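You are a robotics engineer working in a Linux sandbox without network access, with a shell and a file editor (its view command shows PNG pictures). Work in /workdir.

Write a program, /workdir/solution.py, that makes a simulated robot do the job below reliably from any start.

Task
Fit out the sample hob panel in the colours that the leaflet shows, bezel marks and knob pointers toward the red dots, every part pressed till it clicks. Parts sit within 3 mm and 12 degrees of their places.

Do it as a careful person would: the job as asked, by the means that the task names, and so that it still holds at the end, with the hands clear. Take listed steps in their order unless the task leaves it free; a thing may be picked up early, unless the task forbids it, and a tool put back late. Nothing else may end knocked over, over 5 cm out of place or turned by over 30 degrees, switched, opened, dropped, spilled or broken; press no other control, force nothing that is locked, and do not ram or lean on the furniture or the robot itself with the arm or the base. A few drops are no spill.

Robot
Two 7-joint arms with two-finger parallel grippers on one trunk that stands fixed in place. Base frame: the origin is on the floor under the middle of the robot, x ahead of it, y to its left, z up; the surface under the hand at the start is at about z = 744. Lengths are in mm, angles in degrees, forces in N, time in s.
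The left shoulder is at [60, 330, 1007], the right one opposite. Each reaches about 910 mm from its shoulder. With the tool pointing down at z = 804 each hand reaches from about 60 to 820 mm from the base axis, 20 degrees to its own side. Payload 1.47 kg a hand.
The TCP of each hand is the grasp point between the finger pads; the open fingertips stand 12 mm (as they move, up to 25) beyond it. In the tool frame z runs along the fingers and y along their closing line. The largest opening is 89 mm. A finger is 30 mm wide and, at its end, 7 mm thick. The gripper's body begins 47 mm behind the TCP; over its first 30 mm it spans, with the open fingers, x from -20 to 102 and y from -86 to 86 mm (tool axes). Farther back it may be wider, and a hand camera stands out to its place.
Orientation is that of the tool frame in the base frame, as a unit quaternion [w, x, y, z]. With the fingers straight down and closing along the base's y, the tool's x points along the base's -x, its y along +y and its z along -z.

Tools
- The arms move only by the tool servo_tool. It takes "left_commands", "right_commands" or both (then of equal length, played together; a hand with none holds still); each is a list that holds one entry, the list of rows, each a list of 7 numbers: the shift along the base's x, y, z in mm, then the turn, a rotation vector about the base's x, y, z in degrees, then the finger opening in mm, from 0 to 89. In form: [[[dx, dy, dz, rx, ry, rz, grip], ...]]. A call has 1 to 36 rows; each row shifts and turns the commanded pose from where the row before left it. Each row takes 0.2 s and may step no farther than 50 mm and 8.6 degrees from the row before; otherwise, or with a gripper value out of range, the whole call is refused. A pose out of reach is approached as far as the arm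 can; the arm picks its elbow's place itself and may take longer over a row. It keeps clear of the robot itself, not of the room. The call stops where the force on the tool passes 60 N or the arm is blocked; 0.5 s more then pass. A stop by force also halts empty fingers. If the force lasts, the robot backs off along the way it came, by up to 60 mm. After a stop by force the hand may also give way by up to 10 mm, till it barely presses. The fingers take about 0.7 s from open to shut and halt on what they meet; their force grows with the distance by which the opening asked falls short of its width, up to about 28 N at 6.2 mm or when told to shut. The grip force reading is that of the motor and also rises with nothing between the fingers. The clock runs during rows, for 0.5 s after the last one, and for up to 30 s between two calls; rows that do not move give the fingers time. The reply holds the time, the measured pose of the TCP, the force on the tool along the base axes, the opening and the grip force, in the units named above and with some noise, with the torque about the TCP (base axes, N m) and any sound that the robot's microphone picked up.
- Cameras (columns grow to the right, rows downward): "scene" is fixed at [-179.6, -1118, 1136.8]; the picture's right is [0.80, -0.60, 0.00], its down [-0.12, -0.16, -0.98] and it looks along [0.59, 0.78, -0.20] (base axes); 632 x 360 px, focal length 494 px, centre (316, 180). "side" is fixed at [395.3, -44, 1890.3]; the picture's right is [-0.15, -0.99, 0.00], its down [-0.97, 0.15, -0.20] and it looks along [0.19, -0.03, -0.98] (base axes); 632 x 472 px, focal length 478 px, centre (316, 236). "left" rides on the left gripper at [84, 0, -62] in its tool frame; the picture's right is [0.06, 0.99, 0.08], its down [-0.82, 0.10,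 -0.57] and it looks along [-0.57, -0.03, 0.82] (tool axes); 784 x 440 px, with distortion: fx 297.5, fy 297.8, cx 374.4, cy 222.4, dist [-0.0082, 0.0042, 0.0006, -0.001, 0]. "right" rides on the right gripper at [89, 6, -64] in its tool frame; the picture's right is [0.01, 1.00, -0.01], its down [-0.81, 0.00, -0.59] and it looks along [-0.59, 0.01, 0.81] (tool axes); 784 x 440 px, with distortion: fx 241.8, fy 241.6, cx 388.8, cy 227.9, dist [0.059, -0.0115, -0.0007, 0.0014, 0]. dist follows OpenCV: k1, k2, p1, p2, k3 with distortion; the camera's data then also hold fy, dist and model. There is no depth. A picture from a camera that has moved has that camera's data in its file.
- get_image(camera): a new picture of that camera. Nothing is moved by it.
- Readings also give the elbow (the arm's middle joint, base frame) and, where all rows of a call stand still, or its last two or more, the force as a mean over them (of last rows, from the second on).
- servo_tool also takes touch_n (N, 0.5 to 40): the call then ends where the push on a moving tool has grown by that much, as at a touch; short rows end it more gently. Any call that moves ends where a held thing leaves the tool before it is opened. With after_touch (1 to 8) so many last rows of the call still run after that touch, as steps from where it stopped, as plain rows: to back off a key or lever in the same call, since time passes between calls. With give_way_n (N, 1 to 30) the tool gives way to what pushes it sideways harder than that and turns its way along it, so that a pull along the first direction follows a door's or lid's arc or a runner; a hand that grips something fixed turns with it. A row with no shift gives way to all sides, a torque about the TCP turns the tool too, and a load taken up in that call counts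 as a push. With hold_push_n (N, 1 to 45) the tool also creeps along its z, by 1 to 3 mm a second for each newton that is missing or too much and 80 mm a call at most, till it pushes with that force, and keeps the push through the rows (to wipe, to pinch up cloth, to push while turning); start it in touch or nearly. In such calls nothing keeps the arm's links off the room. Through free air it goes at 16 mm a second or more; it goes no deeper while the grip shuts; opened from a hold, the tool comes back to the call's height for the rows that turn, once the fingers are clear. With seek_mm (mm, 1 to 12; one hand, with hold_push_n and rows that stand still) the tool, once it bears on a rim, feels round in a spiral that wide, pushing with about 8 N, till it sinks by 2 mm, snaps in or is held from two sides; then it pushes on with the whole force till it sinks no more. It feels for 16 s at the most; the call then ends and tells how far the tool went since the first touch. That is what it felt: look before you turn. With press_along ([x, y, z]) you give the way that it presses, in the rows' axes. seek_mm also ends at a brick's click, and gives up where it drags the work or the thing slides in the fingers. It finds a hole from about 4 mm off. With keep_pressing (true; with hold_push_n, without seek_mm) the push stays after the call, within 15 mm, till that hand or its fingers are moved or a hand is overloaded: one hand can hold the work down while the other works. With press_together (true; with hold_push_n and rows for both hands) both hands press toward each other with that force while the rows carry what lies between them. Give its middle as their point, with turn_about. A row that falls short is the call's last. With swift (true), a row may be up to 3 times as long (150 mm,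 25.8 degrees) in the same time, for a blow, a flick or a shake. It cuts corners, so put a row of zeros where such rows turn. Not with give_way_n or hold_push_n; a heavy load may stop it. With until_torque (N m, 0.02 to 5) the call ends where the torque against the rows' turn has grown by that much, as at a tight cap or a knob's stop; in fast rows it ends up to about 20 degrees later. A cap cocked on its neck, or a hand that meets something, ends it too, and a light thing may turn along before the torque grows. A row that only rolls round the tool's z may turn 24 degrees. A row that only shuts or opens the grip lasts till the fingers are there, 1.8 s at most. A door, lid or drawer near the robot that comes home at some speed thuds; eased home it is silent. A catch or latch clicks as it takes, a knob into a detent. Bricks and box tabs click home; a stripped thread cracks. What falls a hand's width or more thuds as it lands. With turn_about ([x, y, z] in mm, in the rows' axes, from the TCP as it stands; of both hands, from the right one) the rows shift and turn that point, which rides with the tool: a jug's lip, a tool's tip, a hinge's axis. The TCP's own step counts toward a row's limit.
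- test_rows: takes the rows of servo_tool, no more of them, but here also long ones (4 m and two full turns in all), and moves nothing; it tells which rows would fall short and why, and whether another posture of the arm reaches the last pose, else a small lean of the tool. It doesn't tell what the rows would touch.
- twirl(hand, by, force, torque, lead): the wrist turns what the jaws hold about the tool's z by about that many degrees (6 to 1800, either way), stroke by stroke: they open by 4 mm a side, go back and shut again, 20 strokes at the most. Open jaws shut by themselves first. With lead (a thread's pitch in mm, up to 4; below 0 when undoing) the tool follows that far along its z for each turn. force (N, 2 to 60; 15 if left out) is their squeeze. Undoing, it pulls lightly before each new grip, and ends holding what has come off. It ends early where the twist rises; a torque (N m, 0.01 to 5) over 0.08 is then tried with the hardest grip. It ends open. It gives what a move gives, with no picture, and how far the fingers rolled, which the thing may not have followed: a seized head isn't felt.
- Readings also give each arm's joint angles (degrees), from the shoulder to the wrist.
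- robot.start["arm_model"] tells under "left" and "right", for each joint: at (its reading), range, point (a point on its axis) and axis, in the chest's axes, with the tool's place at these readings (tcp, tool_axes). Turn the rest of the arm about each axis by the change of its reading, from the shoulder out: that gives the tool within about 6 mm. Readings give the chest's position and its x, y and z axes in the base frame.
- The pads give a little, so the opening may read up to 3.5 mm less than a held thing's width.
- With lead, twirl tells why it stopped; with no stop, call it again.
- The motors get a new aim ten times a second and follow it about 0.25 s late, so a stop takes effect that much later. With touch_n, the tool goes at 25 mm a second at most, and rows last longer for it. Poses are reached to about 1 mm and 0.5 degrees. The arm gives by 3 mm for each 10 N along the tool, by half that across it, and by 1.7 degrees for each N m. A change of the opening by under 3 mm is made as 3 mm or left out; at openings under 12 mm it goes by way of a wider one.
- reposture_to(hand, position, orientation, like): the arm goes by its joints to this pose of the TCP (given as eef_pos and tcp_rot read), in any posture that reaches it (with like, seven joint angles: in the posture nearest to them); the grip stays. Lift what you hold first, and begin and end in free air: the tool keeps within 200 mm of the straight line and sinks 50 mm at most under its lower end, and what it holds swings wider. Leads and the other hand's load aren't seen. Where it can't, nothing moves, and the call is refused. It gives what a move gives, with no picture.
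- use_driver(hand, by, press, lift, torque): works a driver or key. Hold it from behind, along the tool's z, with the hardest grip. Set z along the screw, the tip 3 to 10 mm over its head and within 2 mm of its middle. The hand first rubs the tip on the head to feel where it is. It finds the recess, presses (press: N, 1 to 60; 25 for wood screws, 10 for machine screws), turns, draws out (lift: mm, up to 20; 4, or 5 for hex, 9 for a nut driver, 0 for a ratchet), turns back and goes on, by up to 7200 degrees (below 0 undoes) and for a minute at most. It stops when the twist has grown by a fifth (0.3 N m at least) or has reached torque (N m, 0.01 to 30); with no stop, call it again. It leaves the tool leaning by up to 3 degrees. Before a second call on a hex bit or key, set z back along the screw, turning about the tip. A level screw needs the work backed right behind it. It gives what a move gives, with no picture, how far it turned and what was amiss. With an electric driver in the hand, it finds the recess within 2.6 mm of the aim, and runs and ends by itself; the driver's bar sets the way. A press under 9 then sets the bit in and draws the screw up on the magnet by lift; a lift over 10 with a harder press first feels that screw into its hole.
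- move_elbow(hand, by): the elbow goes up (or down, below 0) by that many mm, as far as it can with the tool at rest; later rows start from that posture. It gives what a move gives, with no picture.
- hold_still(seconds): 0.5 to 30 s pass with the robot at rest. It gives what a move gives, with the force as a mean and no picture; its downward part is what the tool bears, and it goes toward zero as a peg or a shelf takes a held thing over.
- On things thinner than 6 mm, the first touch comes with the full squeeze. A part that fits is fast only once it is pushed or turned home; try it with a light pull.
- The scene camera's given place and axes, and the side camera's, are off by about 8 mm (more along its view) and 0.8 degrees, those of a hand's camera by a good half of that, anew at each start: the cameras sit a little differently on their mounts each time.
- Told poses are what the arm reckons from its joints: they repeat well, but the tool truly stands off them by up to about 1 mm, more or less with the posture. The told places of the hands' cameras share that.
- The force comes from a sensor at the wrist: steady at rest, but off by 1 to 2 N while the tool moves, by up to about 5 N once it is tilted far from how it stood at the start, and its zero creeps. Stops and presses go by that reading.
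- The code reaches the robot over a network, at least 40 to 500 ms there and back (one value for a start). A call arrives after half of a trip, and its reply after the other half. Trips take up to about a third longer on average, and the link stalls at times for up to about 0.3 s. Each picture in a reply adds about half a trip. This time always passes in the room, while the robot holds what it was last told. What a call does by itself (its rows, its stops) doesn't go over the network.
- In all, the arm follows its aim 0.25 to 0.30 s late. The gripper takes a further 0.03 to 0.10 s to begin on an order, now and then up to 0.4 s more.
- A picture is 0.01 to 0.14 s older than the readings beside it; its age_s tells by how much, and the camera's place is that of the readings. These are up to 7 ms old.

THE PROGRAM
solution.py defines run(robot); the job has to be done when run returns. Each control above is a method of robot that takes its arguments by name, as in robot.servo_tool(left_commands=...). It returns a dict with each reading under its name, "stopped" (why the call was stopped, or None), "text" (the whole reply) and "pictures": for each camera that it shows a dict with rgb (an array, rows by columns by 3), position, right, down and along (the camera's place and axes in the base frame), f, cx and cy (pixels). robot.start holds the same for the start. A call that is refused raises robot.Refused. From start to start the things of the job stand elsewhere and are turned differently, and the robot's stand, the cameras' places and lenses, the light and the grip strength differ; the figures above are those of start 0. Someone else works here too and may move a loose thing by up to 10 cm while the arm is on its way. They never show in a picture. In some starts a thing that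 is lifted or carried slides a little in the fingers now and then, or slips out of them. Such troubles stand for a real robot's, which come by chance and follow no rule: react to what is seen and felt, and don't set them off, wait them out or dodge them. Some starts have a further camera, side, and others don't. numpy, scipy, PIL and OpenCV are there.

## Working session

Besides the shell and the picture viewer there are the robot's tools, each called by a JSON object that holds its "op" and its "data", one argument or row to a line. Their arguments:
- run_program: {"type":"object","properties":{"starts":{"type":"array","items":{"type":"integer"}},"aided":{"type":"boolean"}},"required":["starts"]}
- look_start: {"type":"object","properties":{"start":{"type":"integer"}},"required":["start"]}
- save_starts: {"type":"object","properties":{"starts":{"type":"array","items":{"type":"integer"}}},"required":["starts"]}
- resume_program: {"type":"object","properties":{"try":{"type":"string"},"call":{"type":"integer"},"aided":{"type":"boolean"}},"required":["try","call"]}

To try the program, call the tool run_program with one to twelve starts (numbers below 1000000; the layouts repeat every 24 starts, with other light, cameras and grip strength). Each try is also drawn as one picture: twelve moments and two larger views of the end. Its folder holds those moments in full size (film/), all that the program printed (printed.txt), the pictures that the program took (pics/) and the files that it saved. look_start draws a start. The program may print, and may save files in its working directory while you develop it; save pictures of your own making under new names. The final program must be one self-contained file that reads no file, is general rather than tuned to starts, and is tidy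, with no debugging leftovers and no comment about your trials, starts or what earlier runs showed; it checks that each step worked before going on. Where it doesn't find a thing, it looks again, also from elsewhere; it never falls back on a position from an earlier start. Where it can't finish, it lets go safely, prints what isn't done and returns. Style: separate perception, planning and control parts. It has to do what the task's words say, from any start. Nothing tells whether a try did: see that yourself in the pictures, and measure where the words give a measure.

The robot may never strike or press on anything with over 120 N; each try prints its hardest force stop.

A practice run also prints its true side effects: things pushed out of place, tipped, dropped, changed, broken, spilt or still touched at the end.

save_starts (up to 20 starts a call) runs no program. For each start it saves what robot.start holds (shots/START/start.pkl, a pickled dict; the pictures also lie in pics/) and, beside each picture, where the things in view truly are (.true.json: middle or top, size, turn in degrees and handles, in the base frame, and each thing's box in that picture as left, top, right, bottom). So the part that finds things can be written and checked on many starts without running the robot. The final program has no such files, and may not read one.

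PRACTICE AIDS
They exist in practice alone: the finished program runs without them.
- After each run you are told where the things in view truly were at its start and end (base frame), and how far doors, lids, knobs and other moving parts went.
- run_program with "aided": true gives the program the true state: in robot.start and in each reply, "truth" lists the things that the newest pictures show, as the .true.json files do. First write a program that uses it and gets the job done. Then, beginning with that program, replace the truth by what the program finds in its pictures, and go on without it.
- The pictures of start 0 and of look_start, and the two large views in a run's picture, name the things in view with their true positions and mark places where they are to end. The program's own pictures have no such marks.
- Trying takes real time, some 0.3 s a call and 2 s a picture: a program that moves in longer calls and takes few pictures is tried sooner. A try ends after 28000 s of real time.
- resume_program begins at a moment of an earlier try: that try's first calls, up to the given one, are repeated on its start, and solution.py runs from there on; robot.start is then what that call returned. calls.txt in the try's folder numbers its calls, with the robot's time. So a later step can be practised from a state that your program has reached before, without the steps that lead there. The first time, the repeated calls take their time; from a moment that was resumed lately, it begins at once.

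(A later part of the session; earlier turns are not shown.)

```bash
cd /workdir && wc -l src/*.py && cat dev/build.sh && cat dev/ed.py
```

```text
   330 src/10_head.py
   129 src/20_view.py
   106 src/30_panel.py
    86 src/40_leaflet.py
   207 src/50_parts.py
   181 src/55_stray.py
   186 src/58_world.py
   425 src/60_plan.py
   208 src/70_control.py
   495 src/80_job.py
  2353 total
#!/bin/bash
cd /workdir; cat src/*.py > solution.py
[ -z "$1" ] && sed -i '/^ *note(.*)$/d' solution.py
[ -n "$1" ] && cat dev/tail.py >> solution.py
[ -n "$2" ] && cat $2 >> solution.py
python3 -m py_compile solution.py && wc -l solution.py
def sub(p,a,b):
    p=[f for f in __import__('glob').glob(f'/workdir/src/{p}*')][0] if p[0].isdigit() else p
    s=open(p).read(); assert s.count(a)>=1,(p,a); open(p,'w').write(s.replace(a,b))
def between(p,a,b,new):
    p=[f for f in __import__('glob').glob(f'/workdir/src/{p}*')][0] if p[0].isdigit() else p
    s=open(p).read(); i=s.index(a); j=s.index(b,i+1) if b else len(s); open(p,'w').write(s[:i]+new+s[j:])
```

```bash
cd /workdir && cat src/70_control.py
```

```text
# ======================================================================================
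# Control
# ======================================================================================

JOINT_STIFFNESS = 1000.0 * np.array([1400.0, 1400.0, 930.0, 930.0, 930.0, 750.0, 750.0])  # N mm/rad
TOOL_GIVE = np.diag([0.15, 0.15, 0.3])  # mm/N with the fingers straight down
ROW_TURN = 8.3
ROWS_A_CALL = 36


class Arm:
    """One arm with its gripper and camera. It keeps track of the pose last commanded."""

    def __init__(self, robot, hand):
        self.robot, self.hand = robot, hand
        self.model = robot.start["arm_model"][hand]
        self.mount_error, self.tint = np.zeros(6), None
        self.load, self.sounds = None, []
        self._read(robot.start)
        view = View(robot.start["pictures"][hand], hand, self.gap)
        self.tool_in_camera = (self.position - view.position) @ view.axes, view.axes.T @ self.axes
        self.aim, self.aim_axes = self.position, self.axes
        self.grip = min(self.gap, OPEN)

    def _read(self, reply):
        self.position = np.array(reply[f"{self.hand}_eef_pos"], float)
        self.axes = Rotation.from_quat(np.roll(reply[f"{self.hand}_tcp_rot"], -1)).as_matrix()
        self.force = np.array(reply[f"{self.hand}_contact_force"], float)
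        self.gap = float(reply[f"{self.hand}_finger_gap"])
        self.joints = np.array(reply[f"{self.hand}_joint angles"], float)
        self._listen(reply)

    def _listen(self, reply):
        self.sounds += [line for line in reply["text"].splitlines() if line.startswith("heard")]

    def heard_click(self):
        return any("snap" in sound or "click" in sound for sound in self.sounds)

    @staticmethod
    def _stance(position, axes):
        return Stance(position, wrap(heading(axes[:, 1]) + 90.0), heading([-axes[2, 2], axes[2, 0]]))

    @property
    def stance(self):
        return self._stance(self.position, self.axes)

    def look(self):
        """A picture of the hand's camera, once the arm has come to rest."""
        time.sleep(0.25)
        reply = self.robot.get_image(camera=self.hand)
        self._listen(reply)
        view = View(reply["pictures"][self.hand], self.hand, self.gap, *self.tool_in_camera)
        return view.corrected(self.mount_error, self.tint)

    def play(self, steps, **options):
        """Runs rows of shifts and turns, and returns why they were stopped, if they were."""
        rows = [[*map(float, step), float(self.grip)] for step in steps]
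        try:
            reply = self.robot.servo_tool(**{f"{self.hand}_commands": [rows]}, **options)
        except self.robot.Refused as refusal:
            raise Trouble(f"a move was refused: {refusal}") from refusal
        self._read(reply)
        stopped = reply["stopped"] or ""
        shift = np.sum(rows, axis=0)[:3]
        self.aim = self.aim + shift
        for row in rows:
            self.aim_axes = turn_by(row[3:6]) @ self.aim_axes
        if "on the row's line" in stopped:
            self.aim = self.aim + shift * (shift @ (self.position - self.aim)) / (shift @ shift)
        elif stopped or "hold_push_n" in options or "out of reach" in reply["text"]:
            self.aim, self.aim_axes = self.position, self.axes
        if self.load and self.gap < 5.0:
            name, self.load = self.load.part.name, None
            raise Trouble(f"the {name} has slipped out of the fingers")
        return stopped

    def _steps_to(self, goal, pace):
        """Rows to a stance, which roll the last joint the way round that its range allows."""
        start = self._stance(self.aim, self.aim_axes)
        joint = SIDE[self.hand] * self.joints[6]
        rolls = joint + wrap(roll_of(self.hand, start) - joint), roll_of(self.hand, goal)
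        for count in itertools.count(int(np.linalg.norm(goal.position - self.aim) / pace) + 1):
            places = np.linspace(self.aim, goal.position, count + 1)
            turns = zip(places, np.linspace(*rolls, count + 1),
                        np.linspace(start.lean, goal.lean, count + 1))
            axes = [tool_axes(azimuth(self.hand, place) + roll, lean) for place, roll, lean in turns]
            axes[0] = self.aim_axes
            turns = np.array([turn_between(a, b) for a, b in zip(axes, axes[1:])])
            if np.linalg.norm(turns[1:], axis=1).max(initial=0.0) < ROW_TURN and (
                    count > 1 or np.linalg.norm(turns[0]) < ROW_TURN):
                break
        steps = np.hstack([np.diff(places, axis=0), turns])
        pieces = int(np.linalg.norm(turns[0]) / ROW_TURN) + 1
        return np.vstack([np.tile(steps[0] / pieces, (pieces, 1)), steps[1:]])

    def is_at(self, goal, mm, degrees):
        return (np.linalg.norm(goal.position - self.position) < mm
                and np.linalg.norm(turn_between(self.axes, goal.axes)) < degrees)

    def move(self, goal, pace=45.0):
        """Goes straight to a stance through free air."""
        for tolerance in (4.5, 6.0, 7.0):
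            steps = self._steps_to(goal, pace)
            for first in range(0, len(steps), ROWS_A_CALL):
                stopped = self.play(steps[first:first + ROWS_A_CALL])
                # Open fingers that have borne hard on a part count as having held it.
                if "left the tool" in stopped and not self.load:
                    break
                if stopped:
                    raise Trouble(f"the {self.hand} hand was {stopped}")
            if self.is_at(goal, tolerance, 3.0):
                return
            self.aim, self.aim_axes = self.position, self.axes
        raise OutOfReach(f"the {self.hand} hand does not reach {np.round(goal.position)}")

    def follow(self, way):
        for stance in way:
            if not self.is_at(stance, 3.0, 1.5):
                self.move(stance)

    def move_exactly(self, goal):
        """Goes to a stance close by, allowing for how far the arm now stands off its aim."""
        self.move(goal.shifted(np.clip(self.aim - self.position, -2.0, 2.0)), pace=15.0)

    @property
    def wound_up(self):
        """Whether the elbow has crept far to one side or the wrist has gone over."""
        return abs(self.joints[2]) > 45.0 or abs(self.joints[4]) > 80.0 + abs(self.stance.lean)

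    def reposture(self, goal):
        """Goes by the joints to a stance in free air, with the elbow up."""
        side = SIDE[self.hand]
        like = [-side * azimuth(self.hand, goal.position), 30.0, 0.0, 90.0, 0.0, 60.0,
                float(side * roll_of(self.hand, goal))]
        orientation = np.roll(Rotation.from_matrix(goal.axes).as_quat(), 1)
        try:
            self._read(self.robot.reposture_to(hand=self.hand, position=goal.position.tolist(),
                                               orientation=orientation.tolist(), like=like))
            self.aim, self.aim_axes = self.position, self.axes
        except self.robot.Refused:
            self.move(goal)

    def shift(self, shift, pace=15.0, **options):
        count = min(int(np.linalg.norm(shift) / pace) + 1, ROWS_A_CALL)
        return self.play([[*(np.asarray(shift) / count), 0.0, 0.0, 0.0]] * count, **options)

    def rotate(self, vector):
        count = int(np.linalg.norm(vector) / ROW_TURN) + 1
        if self.play([[0.0, 0.0, 0.0, *(np.asarray(vector) / count)]] * count):
            raise Trouble(f"the {self.hand} hand can't turn")

        self.grip = float(np.clip(opening, 0.0, OPEN))
        self.play([np.zeros(6)])

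    def release(self, by):
        self.load = None
        self.set_grip(self.gap + by)

    def is_held_sideways(self):
        """Whether the load is stopped both ways along the closing line, as it is in its seat."""
        zero = self.force
        for way in (self.axes[:, 1], -self.axes[:, 1]):
            self.play([[*(3.5 * way), 0.0, 0.0, 0.0], np.zeros(6)])
            push = (zero - self.force) @ way
            self.play([[*(-3.5 * way), 0.0, 0.0, 0.0]])
            if push < 1.8:
                return False
        return True

    def feel_down(self, depth, force=2.5, pace=1.5):
        """Lowers the tool until it touches something; tells whether it did."""
        return bool(self.shift(-depth * UP, pace, touch_n=force))

    def seek(self, radius, force):
        """Lets the held part feel for its seat in a spiral and sink into it."""
        return self.play([np.zeros(6)] * 3, hold_push_n=force, seek_mm=radius)

    def _jacobian(self):
        """How the tool shifts and turns with each joint."""
        rotation, offset, axes, points = np.eye(3), np.zeros(3), [], []
        for axis, point, angle in zip(self.model["axis"], self.model["point"],
                                      self.joints - self.model["at"]):
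            axes.append(rotation @ axis)
            points.append(rotation @ point + offset)
            joint = turn_by(axes[-1] * angle)
            rotation, offset = joint @ rotation, joint @ (offset - points[-1]) + points[-1]
        tcp = rotation @ self.model["tcp"] + offset
        return np.vstack([np.cross(axes, tcp - np.array(points)).T, np.transpose(axes)])

    def change_load(self, change):
        """Changes the force on a tool that bears on something, aiming off by the arm's give."""
        jacobian = self._jacobian()
        give = jacobian @ (jacobian[:3].T @ change / JOINT_STIFFNESS)
        step = -np.concatenate([give[:3] + TOOL_GIVE @ change, np.degrees(give[3:])])
        count = int(np.linalg.norm(step[:3]) / 2.5) + 1
        return self.play([step / count] * count + [np.zeros(6)])

    def press_until_click(self, forces):
        """From a light touch, pushes straight down in steps until it clicks, then eases off."""
        zero = self.force
        for force in forces:
            stopped = self.change_load(force * UP - (self.force - zero))
            if stopped or self.heard_click():
                break
        self.change_load(zero - self.force)
```

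```bash
cd /workdir && cat src/80_job.py
```

```text
# ======================================================================================
# The job
# ======================================================================================

PRESS_FORCES = (10.0, 18.0, 26.0, 34.0, 42.0, 48.0, 53.0)
MAX_TROUBLES = 10  # with one seat, before it is given up
MAX_MARK_ERROR = 5.0


class Job:
    def __init__(self, robot):
        self.arms = {hand: Arm(robot, hand) for hand in SIDE}
        self.arm = None    # the one at work; the other is parked
        self.world = None
        self.part = None   # the one being handled

    # ---- Moving about ----

    def use(self, hand):
        """Makes a hand the working one, with the other one out of its way."""
        self.park(self.arms[other_hand(hand)])
        self.arm = self.arms[hand]
        if self.world and self.arm.wound_up and not self.arm.load:
            self.unwind(self.arm)

    def unwind(self, arm):
        """Brings an arm back to its easy posture, high over the table."""
        high = easy_stance(arm.hand, arm.stance).at_height(self.world.table_z + 170.0)
        try:
            arm.follow(self.way_to(high, arm))
        except OutOfReach:
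            if arm.position[2] < self.world.table_z + 100.0:
                arm.shift(high.position - arm.position)
        arm.reposture(high)

    def park(self, arm):
        goal = parking(arm.hand)
        if not arm.is_at(goal, 20.0, 10.0):
            if self.world:
                self.travel(goal, arm)
            if arm.wound_up or not self.world:
                arm.reposture(goal)

    def way_to(self, goal, arm):
        if not self.world or (level_distance(arm.position, goal.position) < 25.0
                              and arm.is_at(goal, 300.0, 25.0)):
            return [goal]
        hang = 30.0
        if arm.load:
            hang = max(hang, *(-arm.load.hang(axes)[2] for axes in (arm.axes, goal.axes, tool_axes(0.0))))
        hang += max(abs(goal.lean), abs(arm.stance.lean)) / 4
        return plan_way(self.world, arm.hand, arm.stance, goal, hang)

    def travel(self, goal, arm=None):
        arm = arm or self.arm
        try:
            arm.follow(self.way_to(goal, arm))
        except OutOfReach:
            if self.world:
                self.unwind(arm)
            else:
                arm.reposture(easy_stance(arm.hand, arm.stance).shifted(40.0 * UP))
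            arm.follow(self.way_to(goal, arm))

    def tour(self, hand, stances):
        """Pictures from those of the stances, all high over the table, that the hand reaches."""
        views = []
        for stance in stances:
            self.use(hand)
            self.arm.grip = OPEN
            with contextlib.suppress(OutOfReach):
                self.travel(stance)
                views.append(self.arm.look())
        return views

    def look_at(self, point, distance):
        """Pictures of a point from several sides."""
        hand = nearest_hands(point)[0]
        stances = viewing_stances(self.world, hand, point, distance)
        return self.tour(hand, stances[::-1 if roll_of(hand, self.arms[hand].stance) > 0 else 1])

    def look_over_table(self, again):
        return [view for hand in SIDE for view in self.tour(hand, survey_stances(hand, again))]

    def look_behind(self):
        return [view for hand in SIDE for view in self.tour(hand, far_side_stances(hand))]

    # ---- Getting to know the table ----

    def survey(self):
        """Finds the panel, the leaflet and the parts, and calibrates the cameras."""
        for arm in self.arms.values():
            self.park(arm)
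        views = self.look_over_table(False)
        panel = find_panel(views)
        if not panel:
            views += self.look_over_table(True)
            panel = find_panel(views)
        if not panel:
            raise Trouble("the panel can't be found")
        panel = self.calibrate_cameras(views, panel)
        views = [view.corrected(self.arms[view.hand].mount_error, self.arms[view.hand].tint)
                 for view in views]
        leaflet = find_leaflet(views, panel) or find_leaflet(self.look_behind(), panel)
        if not leaflet:
            raise Trouble("the leaflet can't be found")
        note("leaflet", leaflet)
        self.world = World(panel, leaflet)
        for view in views:
            self.world.observe(view)
        self.world.learn_hues()

    def calibrate_cameras(self, far_views, panel):
        views = []
        for rise in (0.0, 40.0, 15.0):
            for hand in reversed(SIDE):
                views += self.tour(hand, calibration_stances(hand, panel, rise))
            panel, errors, counts, miss = calibrate(far_views + views, panel)
            note("cal", panel, errors, counts, miss)
            if min(counts.values()) >= 24 and miss < 0.6:
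                break
        else:
            raise Trouble("the panel's marks can't be made out")
        for hand, arm in self.arms.items():
            arm.mount_error = errors[hand]
            arm.tint = plate_tint([view.corrected(errors[hand]) for view in views
                                   if view.hand == hand], panel)
        return panel

    def read_leaflet(self):
        """The steps of the job, with the colours that the leaflet's chart shows."""
        misfits, leads = 0.0, [0.0]
        for hand, stance in reading_stances(self.world):
            views = self.tour(hand, [stance])
            if not views:
                continue
            chart = find_chart(views[0], self.world.leaflet)
            self.arm.move(drawn_in(hand, stance.shifted(60.0 * self.world.leaflet.axes[:, 2])))
            if chart is not None:
                misfits = misfits + chart_misfits(chart)
                colours, leads = zip(*map(best_order, misfits, (KNOB_COLOURS, CAP_COLOURS)))
                note("read", hand, stance, colours, leads)
                if min(leads) > 0.25:
                    break
        if min(leads) < 0.05:
            raise Trouble("the leaflet can't be read")
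        return plan_steps(*colours)

    def inspect(self, wanted, place):
        """Looks closely at what lies at a place; tells whether it is the wanted part."""
        note("inspect", wanted.name, place)
        views = self.look_at(place, 175.0) or self.look_at(place, 260.0)
        finder = StrayFinder(views, self.world, wanted)
        for nearer in finder.places(place, 50.0)[:1] if views else []:
            part = finder.pose(nearer)
            note("pose", part)
            if part.score > (0.26 if part.kind is BEZEL else 0.4):
                self.world.add(replace(part, inspected=True))
                return True
        return False

    def search(self, seat, near=None, may_be_tipped=False):
        """Looks for a seat's part: round the place where it was lost, then all over the table."""
        world, wanted = self.world, self.world.seated(seat)
        known = list(world.parts)
        looks = [functools.partial(self.look_over_table, again) for again in (True, False)]
        if near is not None:
            looks.insert(0, functools.partial(self.look_at, at_height(near, world.table_z), 290.0))
        for look in looks:
            views = look()
            for view in views:
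                world.observe(view)
            found = world.take_unaccounted(wanted, known)
            upright = [part for part in found if part.name == wanted.name and part.score > 0.62
                       and not (part.kind.pointed and part.angle is None)]
            if upright and not may_be_tipped:
                world.add(max(upright, key=lambda part: part.score))
                return
            centre = world.panel.middle if near is None else near
            places = StrayFinder(views, world, wanted).places(centre, 900.0) if views else []
            if any(self.inspect(wanted, place) for place in places[:4]):
                return
        seat.troubles += MAX_TROUBLES // 2

    # ---- Taking a part and putting it down ----

    def approach(self, seat=None):
        """Hovers by the part until a close look confirms it; returns a grasp, if there is one."""
        world, arm = self.world, self.arm
        for _ in range(5):
            before = self.part
            grasp = plan_grasp(world, arm.hand, before, arm.stance.yaw, seat)
            if grasp is None:
                return None
            hover = grasp.stance(before).at_height(max(before.middle(world.scale)[2] + 64.0,
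                                                       world.table_z + 72.0))
            arm.grip = min(grasp.opening + 10.0, OPEN)
            if not world.lies_well(before) or (before.inspected and not seat):
                self.travel(hover)
                return grasp
            self.travel(hover_stance(world, arm.hand, hover, arm.grip))
            seen = [part for part in world.observe(arm.look())
                    if part.name == before.name and overlap(part, before)]
            if not seen or (before.kind.pointed and seen[0].angle is None):
                if before.inspected:
                    world.add(before)
                    return None
                if seen:
                    raise Trouble(f"the {before.name} shows no mark")
                raise Gone(f"the {before.name} is not where it was")
            self.part = seen[0]
            turned = wrap(grasp.stance(self.part).yaw - hover.yaw)
            if abs(turned) < 12.0 and grasp_room(world, arm.hand, self.part, grasp) > min(
                    grasp_room(world, arm.hand, before, grasp, self.part) - 1.0, 1.0):
                return grasp
        raise Trouble(f"the {self.part.name} can't be made out")

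    def pick(self, grasp):
        world, arm, part = self.world, self.arm, self.part
        stance = grasp.stance(part)
        depth = 2 * (part.middle(world.scale) - part.foot)[2] - grasp.tip_height + 4.0
        world.failed_grasps.append(stance)
        arm.grip = grasp.opening
        arm.move(stance.at_height(arm.position[2]))
        arm.move_exactly(stance.shifted(depth * UP))
        arm.feel_down(arm.position[2] - stance.position[2], force=5.0, pace=3.0)
        if arm.position[2] > stance.position[2] + np.clip(depth - 8.5, 1.5, 6.0):
            raise Trouble(f"the fingers met something by the {part.name}")
        arm.set_grip(0.0)
        if arm.gap < 5.0:
            raise Gone(f"the {part.name} is not between the fingers")
        if abs(arm.gap - grasp.width) > (10.0 if stance.lean or part.tipped else 2.0):
            raise Trouble(f"the fingers closed to {arm.gap} mm on the {part.name}")
        world.failed_grasps.pop()
        world.forget(part)
        arm.load = Load(part, world.scale, arm.stance)

    def put_down(self, takers):
        """Sets the load on a free spot of the table, and returns it as it should stand there."""
        world, arm, load = self.world, self.arm, self.arm.load
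        down = plan_set_down(world, arm.hand, load, arm.stance, takers)
        self.travel(down.shifted(45.0 * UP))
        arm.move(down.shifted(10.0 * UP))
        arm.feel_down(18.0)
        foot = at_height(arm.position + load.hang(arm.axes), world.table_z)
        arm.release(max(2 * world.scale * load.part.kind.radius - arm.gap, 0.0) + 12.0)
        arm.move(down.shifted(50.0 * UP))
        angle = None if load.part.angle is None else down.yaw - load.twist
        return replace(load.part, foot=foot, angle=angle)

    def pass_over(self):
        """Passes an upturned load to the other hand, which takes it by its top."""
        world, giver, taker = self.world, self.arm, self.arms[other_hand(self.arm.hand)]
        load, kind = giver.load, giver.load.part.kind
        for arm in (giver, taker):
            meeting = meeting_stance(world, arm.hand)
            self.travel(drawn_in(arm.hand, arm.stance).at_height(meeting.position[2]), arm)
            arm.grip = 0.0
            arm.move(meeting)
        taker.rotate([0.0, 90.0, 0.0])
        ahead, back = taker.axes[:, 2], taker.position
        try:
            top = giver.position + giver.axes @ [load.middle[0], 0.0, load.points[:, 2].max()]
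            for _ in range(2):
                taker.shift(top - (tip_length(0.0) + 9.0) * ahead - taker.position)
            if not taker.shift(14.0 * ahead, 1.0, touch_n=2.0):
                raise Trouble(f"the {taker.hand} hand does not find the {load.part.name}")
            width = np.ptp(load.points[:, 0]) if kind.length else world.scale * kind.width
            grip_at = taker.position + ahead * (tip_length(0.0) - tip_length(width)
                                                + world.scale * kind.top_grip)
            taker.shift(-4.0 * ahead)
            for short in (0.0, 0.8, 1.6):
                taker.set_grip(max(width + 12.0, 38.0))
                for _ in range(2):
                    taker.shift(grip_at - short * ahead - taker.position, 3.0)
                taker.set_grip(0.0)
                if -3.0 < taker.gap - width < (0.9 if width < 30.0 else 5.0):
                    break
            else:
                taker.set_grip(max(width + 12.0, 38.0))
                raise Trouble(f"the {taker.hand} hand gets no hold on the {load.part.name}")
            giver.release(16.0)
            hang = tip_length(width) + world.scale * (kind.height - kind.top_grip)
            upright = replace(load.part, foot=-hang * UP, angle=load.twist + 90.0, tilt=0.0)
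            taker.load = Load(upright, world.scale, Stance(np.zeros(3), 0.0))
        finally:
            taker.shift(back - taker.position)
            taker.rotate([0.0, -90.0, 0.0])
        self.use(taker.hand)

    def bring_near(self, seat):
        """Moves the part to where it can be taken for its seat, and rights it on the way."""
        grasp = None
        for hand in nearest_hands(self.part.foot):
            if not grasp and plan_grasp(self.world, hand, self.part, 0.0):
                self.use(hand)
                grasp = self.approach()
        if not grasp:
            raise Trouble(f"the {self.part.name} can't be gripped")
        lay_well = self.world.lies_well(self.part) and not self.part.inspected
        self.pick(grasp)
        if self.part.tilt == 180.0 and self.world.lies_low(self.part) and not grasp.lean:
            self.pass_over()
        self.part = self.put_down(hands_over(self.world.seated(seat).foot))
        if lay_well:
            self.world.add(self.part)
        elif not self.inspect(self.part, self.part.foot + 10.0 * UP):
            raise Trouble(f"the {self.part.name} has rolled away")

    # ---- Fitting a part ----

    def insert(self, seat):
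        """Lets the load into its seat and leaves it there."""
        world, arm = self.world, self.arm
        yaw = seat_yaw(world, arm.hand, seat, arm.load.twist)
        hang = arm.load.hang(tool_axes(yaw))
        home = Stance(world.seated(seat).foot - hang, yaw)
        over = home.at_height(world.free_height(home.position, home.position) + max(-hang[2], 30) + 14)
        for stance in beside_seat(world, arm.hand, arm.stance, over) + [over]:
            self.travel(stance)
        lead_in = world.scale * seat.kind.lead_in
        arm.sounds.clear()
        for radius in (3.0, 4.0, 6.0, 8.0):
            arm.move_exactly(home.shifted((lead_in + 7.0) * UP))
            arm.feel_down(lead_in + 10.0, force=2.0)
            note("proud", arm.position - home.position)
            touch = arm.position[2]
            if touch - home.position[2] > 2.6 and not arm.heard_click():
                arm.seek(radius, 4.5)
                note("proud", arm.position - home.position)
            if arm.position[2] - home.position[2] < min(lead_in / 2, 3.2) + 0.3 or arm.heard_click():
                break
            # A load that has slid in the fingers is home while the tool still stands high.
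            if (touch - arm.position[2] > 2.0 or radius > 3.0) and arm.is_held_sideways():
                break
            arm.shift((lead_in + 7.0 + home.position[2] - arm.position[2]) * UP, 3.0)
        else:
            raise Trouble(f"the {seat.name} does not go in")
        arm.release(8.0)
        seat.filled = True

    def align(self, seat):
        """Checks that a part's mark points to its red dot, and turns it there if it doesn't."""
        world, arm = self.world, self.arm
        part = world.seated(seat)
        part.foot = part.foot + CLICK_TRAVEL * UP
        width = world.scale * part.kind.width
        grasp = Grasp(0.0, 0.0, width, 4.0, world.scale * part.kind.grip_height, 0.0)
        above = grasp.stance(part).shifted((world.scale * part.kind.height + 24.0) * UP)
        for tries_left in (2, 1, 0):
            arm.move(replace(above, yaw=arm.stance.yaw))
            if part.kind is KNOB:
                arm.follow([replace(above, yaw=part.angle + np.clip(wrap(arm.stance.yaw - part.angle),
                                                                    -40.0, 40.0))])
            angle = PartFinder(arm.look(), world.scale).mark_angle(part)
            if angle is None:
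                raise Trouble(f"the {seat.name} shows no mark")
            error = wrap(angle - part.angle)
            note("mark error", error)
            if abs(error) <= MAX_MARK_ERROR + 3.0 * arm.heard_click():
                return
            if not tries_left or abs(error) > 50.0:
                raise Trouble(f"the {seat.name} points {abs(error):.0f} degrees off")
            twist = error / 2 if part.kind is KNOB else arm.stance.yaw - part.angle
            grip = replace(grasp, twist=twist).stance(part)
            arm.grip = grasp.opening
            arm.move(replace(above, yaw=grip.yaw))
            arm.move_exactly(grip)
            arm.set_grip(0.0)
            arm.rotate([0.0, 0.0, -error])
            arm.release(8.0)

    def press(self, seat):
        """Presses a part that rests in its seat until it clicks."""
        world, arm = self.world, self.arm
        part, gap = world.seated(seat), world.scale * seat.kind.press_gap
        top = Stance(part.foot + (world.scale * part.kind.height + tip_length(gap)) * UP,
                     arm.stance.yaw)
        for tries_left in (2, 1, 0):
            seat.clicked = arm.heard_click()
            if arm.position[2] < top.position[2] + 15.0:
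                arm.move(top.shifted(18.0 * UP))
            if seat.clicked:
                return
            if not tries_left:
                raise NoClick(f"the {seat.name} does not click")
            top.yaw = press_yaw(arm.hand, part, top.yaw)
            arm.grip = gap
            arm.move(top.shifted(16.0 * UP))
            arm.move_exactly(top.shifted(10.0 * UP))
            arm.feel_down(13.0)
            proud = arm.position[2] - top.position[2]
            note("top", arm.position - top.position)
            if not -1.5 < proud < max(world.scale * seat.kind.lead_in - 1.5, 3.5):
                raise Trouble(f"the {seat.name} stands {proud:.1f} mm proud")
            arm.press_until_click(PRESS_FORCES)
            note("top after", arm.position - top.position)

    def advance(self, seat):
        """Fits the part in its seat, or brings it a step nearer to that."""
        hands = fitting_hands(self.world, self.part, seat)
        for hand in sorted(hands, key=lambda hand: hand != self.arm.hand):
            if plan_grasp(self.world, hand, self.part, 0.0, seat):
                self.use(hand)
                grasp = self.approach(seat)
                if grasp:
                    self.pick(grasp)
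                    self.insert(seat)
                    if seat.kind.pointed:
                        self.align(seat)
                    self.press(seat)
                    return
        seat.troubles += 1
        self.bring_near(seat)

    # ---- When something goes wrong ----

    def empty_hands(self):
        """Puts down what a hand holds, opens the fingers and draws them up."""
        for arm in sorted(self.arms.values(), key=lambda arm: not arm.load):
            if arm.load:
                self.use(arm.hand)
                try:
                    self.put_down(SIDE)
                except Trouble:
                    if arm.load:
                        arm.feel_down(arm.position[2] - self.world.table_z, pace=4.0)
                        arm.release(12.0)
            if arm is self.arm:
                if 5.0 < arm.gap and arm.grip < arm.gap - 3.0:
                    arm.release(8.0)
                arm.shift(max(self.world.table_z + 115.0 - arm.position[2], 1.0) * UP)

    def recover(self, seat, trouble):
        """Gets back to a state from which the seat can be tried again."""
        world = self.world
        seat.troubles += 1
        self.empty_hands()
        seat.filled = seat.clicked
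        if self.part and not seat.clicked:
            world.forget(self.part)
            if world.lacks(seat):
                self.search(seat, self.arm.position, not isinstance(trouble, Gone))
        if isinstance(trouble, NoClick) and seat.kind is LENS:
            # The lens looks the same from both faces, but clicks only the right way up.
            for lens in world.parts_for(seat):
                lens.tilt = lens.tilt or 180.0

    # ---- The whole of it ----

    def do_step(self, step):
        while seats := [seat for seat in step if not seat.clicked and seat.troubles < MAX_TROUBLES
                        and (seat.under is None or seat.under.clicked)]:
            seat, self.part = choose_task(self.world, seats, self.arm.hand)
            note("===", seat.name, self.part)
            try:
                try:
                    if self.part:
                        self.advance(seat)
                    else:
                        self.search(seat)
                except Trouble as trouble:
                    print(f"Trying again: {trouble}.")
                    note("TROUBLE", trouble)
                    self.recover(seat, trouble)
            except Trouble as trouble:
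                print(f"While recovering: {trouble}.")
                note("TROUBLE2", trouble)

    def work(self):
        self.survey()
        steps = self.read_leaflet()
        self.world.seats = [seat for step in steps for seat in step]
        for step in steps:
            self.do_step(step)

    def finish(self):
        """Clears the hands, and tells what isn't done."""
        seats = self.world.seats if self.world else []
        undone = [seat.name for seat in seats if not seat.clicked] if seats else ["everything"]
        print(f"Not done: {', '.join(undone)}." if undone else "All parts have clicked home.")
        if self.world:
            self.empty_hands()
        for arm in sorted(self.arms.values(), key=lambda arm: arm is not self.arm):
            arm.grip = OPEN
            self.travel(last_stance(arm.hand), arm)


def run(robot):
    job = Job(robot)
    for stage in (job.work, job.finish):
        try:
            stage()
        except Exception as trouble:
            print(f"Stopped: {trouble}.")
```

```bash
cd /workdir && cat src/10_head.py
```

```text
"""Fits out the sample hob panel: bezels, knobs, centre caps, spark key and timer lens.

The file has five parts: the model of the robot and the kit, perception, planning, control
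and the job itself. Lengths are in mm, angles in degrees, forces in N, places in the base frame.
"""

import contextlib
import copy
import functools
import itertools
import math
import time
from dataclasses import dataclass, field, replace

import cv2
import numpy as np
from scipy import ndimage
from scipy.optimize import least_squares, linear_sum_assignment, minimize
from scipy.spatial.transform import Rotation

# ======================================================================================
# Model: the robot, the kit and a little geometry
# ======================================================================================

UP = np.array([0.0, 0.0, 1.0])
SIDE = {"left": 1.0, "right": -1.0}
SHOULDER = {hand: np.array([60.0, 330.0 * side, 1007.0]) for hand, side in SIDE.items()}
ROUGH_TABLE_Z = 742.0
OPEN = 89.0

# The panel at scale 1. Its u runs from spindle 1 along the row, its v toward the red dots.
PANEL_HEIGHT = 22.0
PANEL_U = (-55.0, 360.0)
PANEL_V = 45.5
SPINDLE_U = (0.0, 70.0, 140.0, 210.0)
SPINDLE_HEIGHT = 21.0
TIMER_U = 280.0
TIMER_FRAME = (30.0, 20.0, 4.5)  # half its length, half its width, its height
STUD_U = 332.0
STUD = (STUD_U, 4.0, 11.0)  # a post: its u, its radius and its height
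BOSSES = [(u, 15.0, 8.0) for u in SPINDLE_U]
POSTS = [STUD, *BOSSES, *((u, 3.0, SPINDLE_HEIGHT) for u in SPINDLE_U)]
RED_DOTS = [(u, 35.55) for u in SPINDLE_U]
NUMERALS = [(-0.28, -36.66), (69.88, -36.42), (140.42, -36.18), (210.45, -36.06)]
PANEL_MARKS = np.array([(u, v, 0.0) for u, v in RED_DOTS + NUMERALS])

LEAFLET_SLOPE = 55.0
LEAFLET_HEIGHT = 275.0


@dataclass(frozen=True)
class Kind:
    """A sort of part, at scale 1."""

    name: str
    sections: tuple      # (radius, from height, to height); for the lens, half of its width
    grip_height: float   # of the fingertips over its foot
    top_grip: float      # how much of it a second hand takes, from its top
    seat_height: float   # of its foot over the panel's plate once it has clicked
    lead_in: float       # from meeting its seat's rim down to there
    rests: tuple         # the tilts at which it can lie on a level top
    press_gap: float = 0.0  # finger opening that bears on its top
    length: float = 0.0  # of a part that isn't round
    pointed: bool = False

    @property
    def height(self):
        return self.sections[-1][2]

    @property
    def width(self):
        return 2 * self.sections[-1][0]

    @property
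    def foot_width(self):
        return 2 * self.sections[0][0]

    @property
    def radius(self):
        return math.hypot(max(self.width, self.foot_width), self.length) / 2


BEZEL = Kind("bezel", ((27.0, 0.0, 9.0),), grip_height=1.0, top_grip=10.0, seat_height=0.0,
             lead_in=8.0, rests=(0, 90, 180), press_gap=30.0, pointed=True)
KNOB = Kind("knob", ((20.5, 0.0, 2.0), (16.5, 2.0, 25.8)), grip_height=7.0, top_grip=15.0,
            seat_height=9.0, lead_in=12.0, rests=(0, 90, 100, 180), pointed=True)
CAP = Kind("cap", ((10.0, 0.0, 7.0), (13.2, 7.0, 12.3)), grip_height=5.0, top_grip=5.0,
           seat_height=28.1, lead_in=6.7, rests=(0, 65, 90, 180))
KEY = Kind("spark key", ((11.0, 0.0, 17.2),), grip_height=3.0, top_grip=8.0, seat_height=0.0,
           lead_in=11.5, rests=(0, 90, 180))
LENS = Kind("timer lens", ((17.0, 0.0, 15.0),), grip_height=5.0, top_grip=11.0, seat_height=0.5,
            lead_in=4.5, rests=(0, 90), length=52.0)
KNOB_POINTER = (20.3, 2.0)  # how far it stands out from the axis, and half its width
BEZEL_BORE = 15.3
CLICK_TRAVEL = 1.3  # a part rests that much higher in its seat until it is pressed

# Hue in degrees; None for the colours that have none.
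KNOB_COLOURS = {"black": None, "white": None, "red": 3.0, "purple": 263.0}
CAP_COLOURS = {"white": None, "yellow": 51.0, "orange": 23.0, "blue": 221.0}


def wrap(angle, period=360.0):
    return (angle + period / 2) % period - period / 2


def heading(vector):
    return math.degrees(math.atan2(vector[1], vector[0]))


def direction(angle):
    """The level unit vector, or vectors, at a heading."""
    angle = np.radians(angle)
    return np.stack([np.cos(angle), np.sin(angle), np.zeros_like(angle)], axis=-1)


def turn(axis, angle):
    """The matrix of a turn about the base's "x", "y" or "z"."""
    first, second = {"x": (1, 2), "y": (2, 0), "z": (0, 1)}[axis]
    matrix = np.eye(3)
    matrix[first, first] = matrix[second, second] = math.cos(math.radians(angle))
    matrix[second, first] = math.sin(math.radians(angle))
    matrix[first, second] = -matrix[second, first]
    return matrix


def turn_by(vector):
    return Rotation.from_rotvec(vector, degrees=True).as_matrix()


def turn_between(before, after):
    return Rotation.from_matrix(after @ before.T).as_rotvec(degrees=True)


def at_height(point, z):
    return np.array([point[0], point[1], z], float)


def level_distance(a, b):
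    return math.hypot(a[0] - b[0], a[1] - b[1])


def box_corners(xs, ys, zs):
    return np.array(list(itertools.product(xs, ys, zs)), float)


def level_grid(xs, ys, z=0.0):
    """Points of a level plane, laid out as a picture: x along its rows, y down its columns."""
    x, y = np.meshgrid(xs, ys)
    return np.stack([x, y, np.full(x.shape, z)], axis=-1)


def rim(radius, z):
    return radius * direction(np.arange(0.0, 360.0, 10.0)) + z * UP


def post_points(u, radius, height):
    return np.vstack([rim(radius, 0.0), rim(radius, height)])[::3] + [u, 0.0, 0.0]


@functools.lru_cache(maxsize=None)
def pieces(kind):
    """The convex pieces of an upright part at scale 1, as points, with its foot at the origin."""
    if kind.length:
        return np.array([box_corners((-kind.length / 2, kind.length / 2), (-half, half), heights)
                         for half, *heights in kind.sections])
    return np.array([np.vstack([rim(radius, low), rim(radius, high)])
                     for radius, low, high in kind.sections])


def tool_axes(yaw, lean=0.0):
    """The tool with its camera side at the heading yaw and its fingers leaning that way."""
    return turn("z", yaw) @ turn("y", -lean) @ np.diag([1.0, -1.0, -1.0])


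def tip_length(gap):
    """How far the fingertips stand beyond the TCP; they swing on links of 55 mm."""
    return math.sqrt(55.0 ** 2 - (gap / 2 - 9.0) ** 2) - 30.0


def finger_points(gap, columns=(-15.0, 15.0), depths=(0.0, 72.0)):
    """For each finger, a wedge, points on its faces in the tool frame, at depths from its tip."""
    x, depth, outer = box_corners(columns, depths, (0.0, 1.0)).T
    y = gap / 2 + outer * (7.2 + 0.4 * depth)
    return [np.column_stack([x, side * y, tip_length(gap) - depth]) for side in (-1.0, 1.0)]


@dataclass
class Panel:
    origin: np.ndarray  # the foot of spindle 1 on the plate
    yaw: float          # heading of u
    scale: float = 1.0  # of the whole kit

    def to_base(self, points):
        return self.origin + self.scale * np.asarray(points, float) @ turn("z", self.yaw).T

    def from_base(self, points):
        return (np.asarray(points, float) - self.origin) @ turn("z", self.yaw) / self.scale

    @property
    def table_z(self):
        return self.origin[2] - self.scale * PANEL_HEIGHT

    @property
    def middle(self):
        return self.to_base([np.mean(PANEL_U), 0.0, 0.0])

    @property
    def dots_heading(self):
        return self.yaw + 90.0

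    @property
    def body(self):
        return self.to_base(box_corners(PANEL_U, (-PANEL_V, PANEL_V), (-PANEL_HEIGHT, 0.0)))

    @property
    def plate(self):
        return self.body[1::2]

    @property
    def details(self):
        """Its dots, its numerals, its words and the key's stud, each by its corners."""
        marks = box_corners((-4.5, 4.5), (-5.5, 5.5), (0.0,)) + PANEL_MARKS[:, None]
        words = box_corners((TIMER_U - 26.0, PANEL_U[1]), (-43.0, -29.0), (0.0,))
        return [*map(self.to_base, (*marks, words)), self.stud]

    @property
    def stud(self):
        return self.to_base(post_points(*STUD))

    @property
    def bosses(self):
        return [self.to_base(post_points(*boss)) for boss in BOSSES]

    @property
    def black_pieces(self):
        """Its walls, its timer and its bosses, each by its corners."""
        edges = self.body.reshape(4, 2, 3)
        walls = [np.vstack(edges[[a, b]]) for a, b in ((0, 1), (1, 3), (3, 2), (2, 0))]
        timer = box_corners((-1.0, 1.0), (-1.0, 1.0), (0.0, 1.0)) * TIMER_FRAME + [TIMER_U, 0.0, 0.0]
        return [*walls, self.to_base(timer), *self.bosses]


@dataclass
class Leaflet:
    foot: np.ndarray  # the middle of its lower edge
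    yaw: float        # the heading in which it is read, left to right
    width: float

    @property
    def axes(self):
        """To the right, up the sheet and out of it."""
        return turn("z", self.yaw) @ turn("x", LEAFLET_SLOPE)

    def to_base(self, points):
        return self.foot + np.asarray(points, float) @ self.axes.T

    def from_base(self, points):
        return (np.asarray(points, float) - self.foot) @ self.axes

    @property
    def corners(self):
        """Of the sheet with a margin round it."""
        half, length = self.width / 2 + 12.0, LEAFLET_HEIGHT / math.sin(math.radians(LEAFLET_SLOPE))
        return self.to_base(box_corners((-half, half), (-4.0, length + 30.0), (0.0,)))

    @property
    def chart(self):
        """The middle of the drawing 'from above'."""
        return self.to_base([0.30 * self.width, 0.17 * self.width, 0.0])


@dataclass(eq=False)
class Part:
    kind: Kind
    foot: np.ndarray     # the point under its middle, as low as it reaches
    colour: str = ""
    angle: float = None  # heading of its mark or long side; if it is tipped, of its top
    tilt: float = 0.0    # 0 when upright, 180 when upside down
    spin: float = 0.0    # of a tipped part about its own axis
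    score: float = 0.0   # how well the pictures matched
    hue: float = None
    inspected: bool = False  # whether its pose comes from close views from several sides

    @property
    def name(self):
        return f"{self.colour} {self.kind.name}".strip()

    @property
    def tipped(self):
        return 0.0 < self.tilt < 180.0

    @property
    def axes(self):
        return turn("z", self.angle or 0.0) @ turn("y", self.tilt) @ turn("z", self.spin)

    @property
    def look(self):
        """The sort of surface that it shows to a camera."""
        looks = {"white": "ivory", "black": "dim", "blue": "cool", "purple": "cool"}
        return {BEZEL: "grey", KEY: "dim"}.get(self.kind) or looks.get(self.colour, "warm")

    def shape(self, scale):
        """Its convex pieces as it lies, from its middle."""
        return scale * (pieces(self.kind) - self.kind.height / 2 * UP) @ self.axes.T

    def middle(self, scale):
        return self.foot - self.shape(scale)[..., 2].min() * UP


def overlap(a, b):
    """Whether two parts are too near each other to be both there."""
    return level_distance(a.foot, b.foot) < 0.4 * (a.kind.width + b.kind.width)


class Trouble(Exception):
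    """A step did not work."""


class Gone(Trouble):
    """A part is no longer where it stood."""


class NoClick(Trouble):
    """A part that rests in its seat doesn't click under the hardest press."""


class OutOfReach(Trouble):
    """An arm fell short of a stance."""
```

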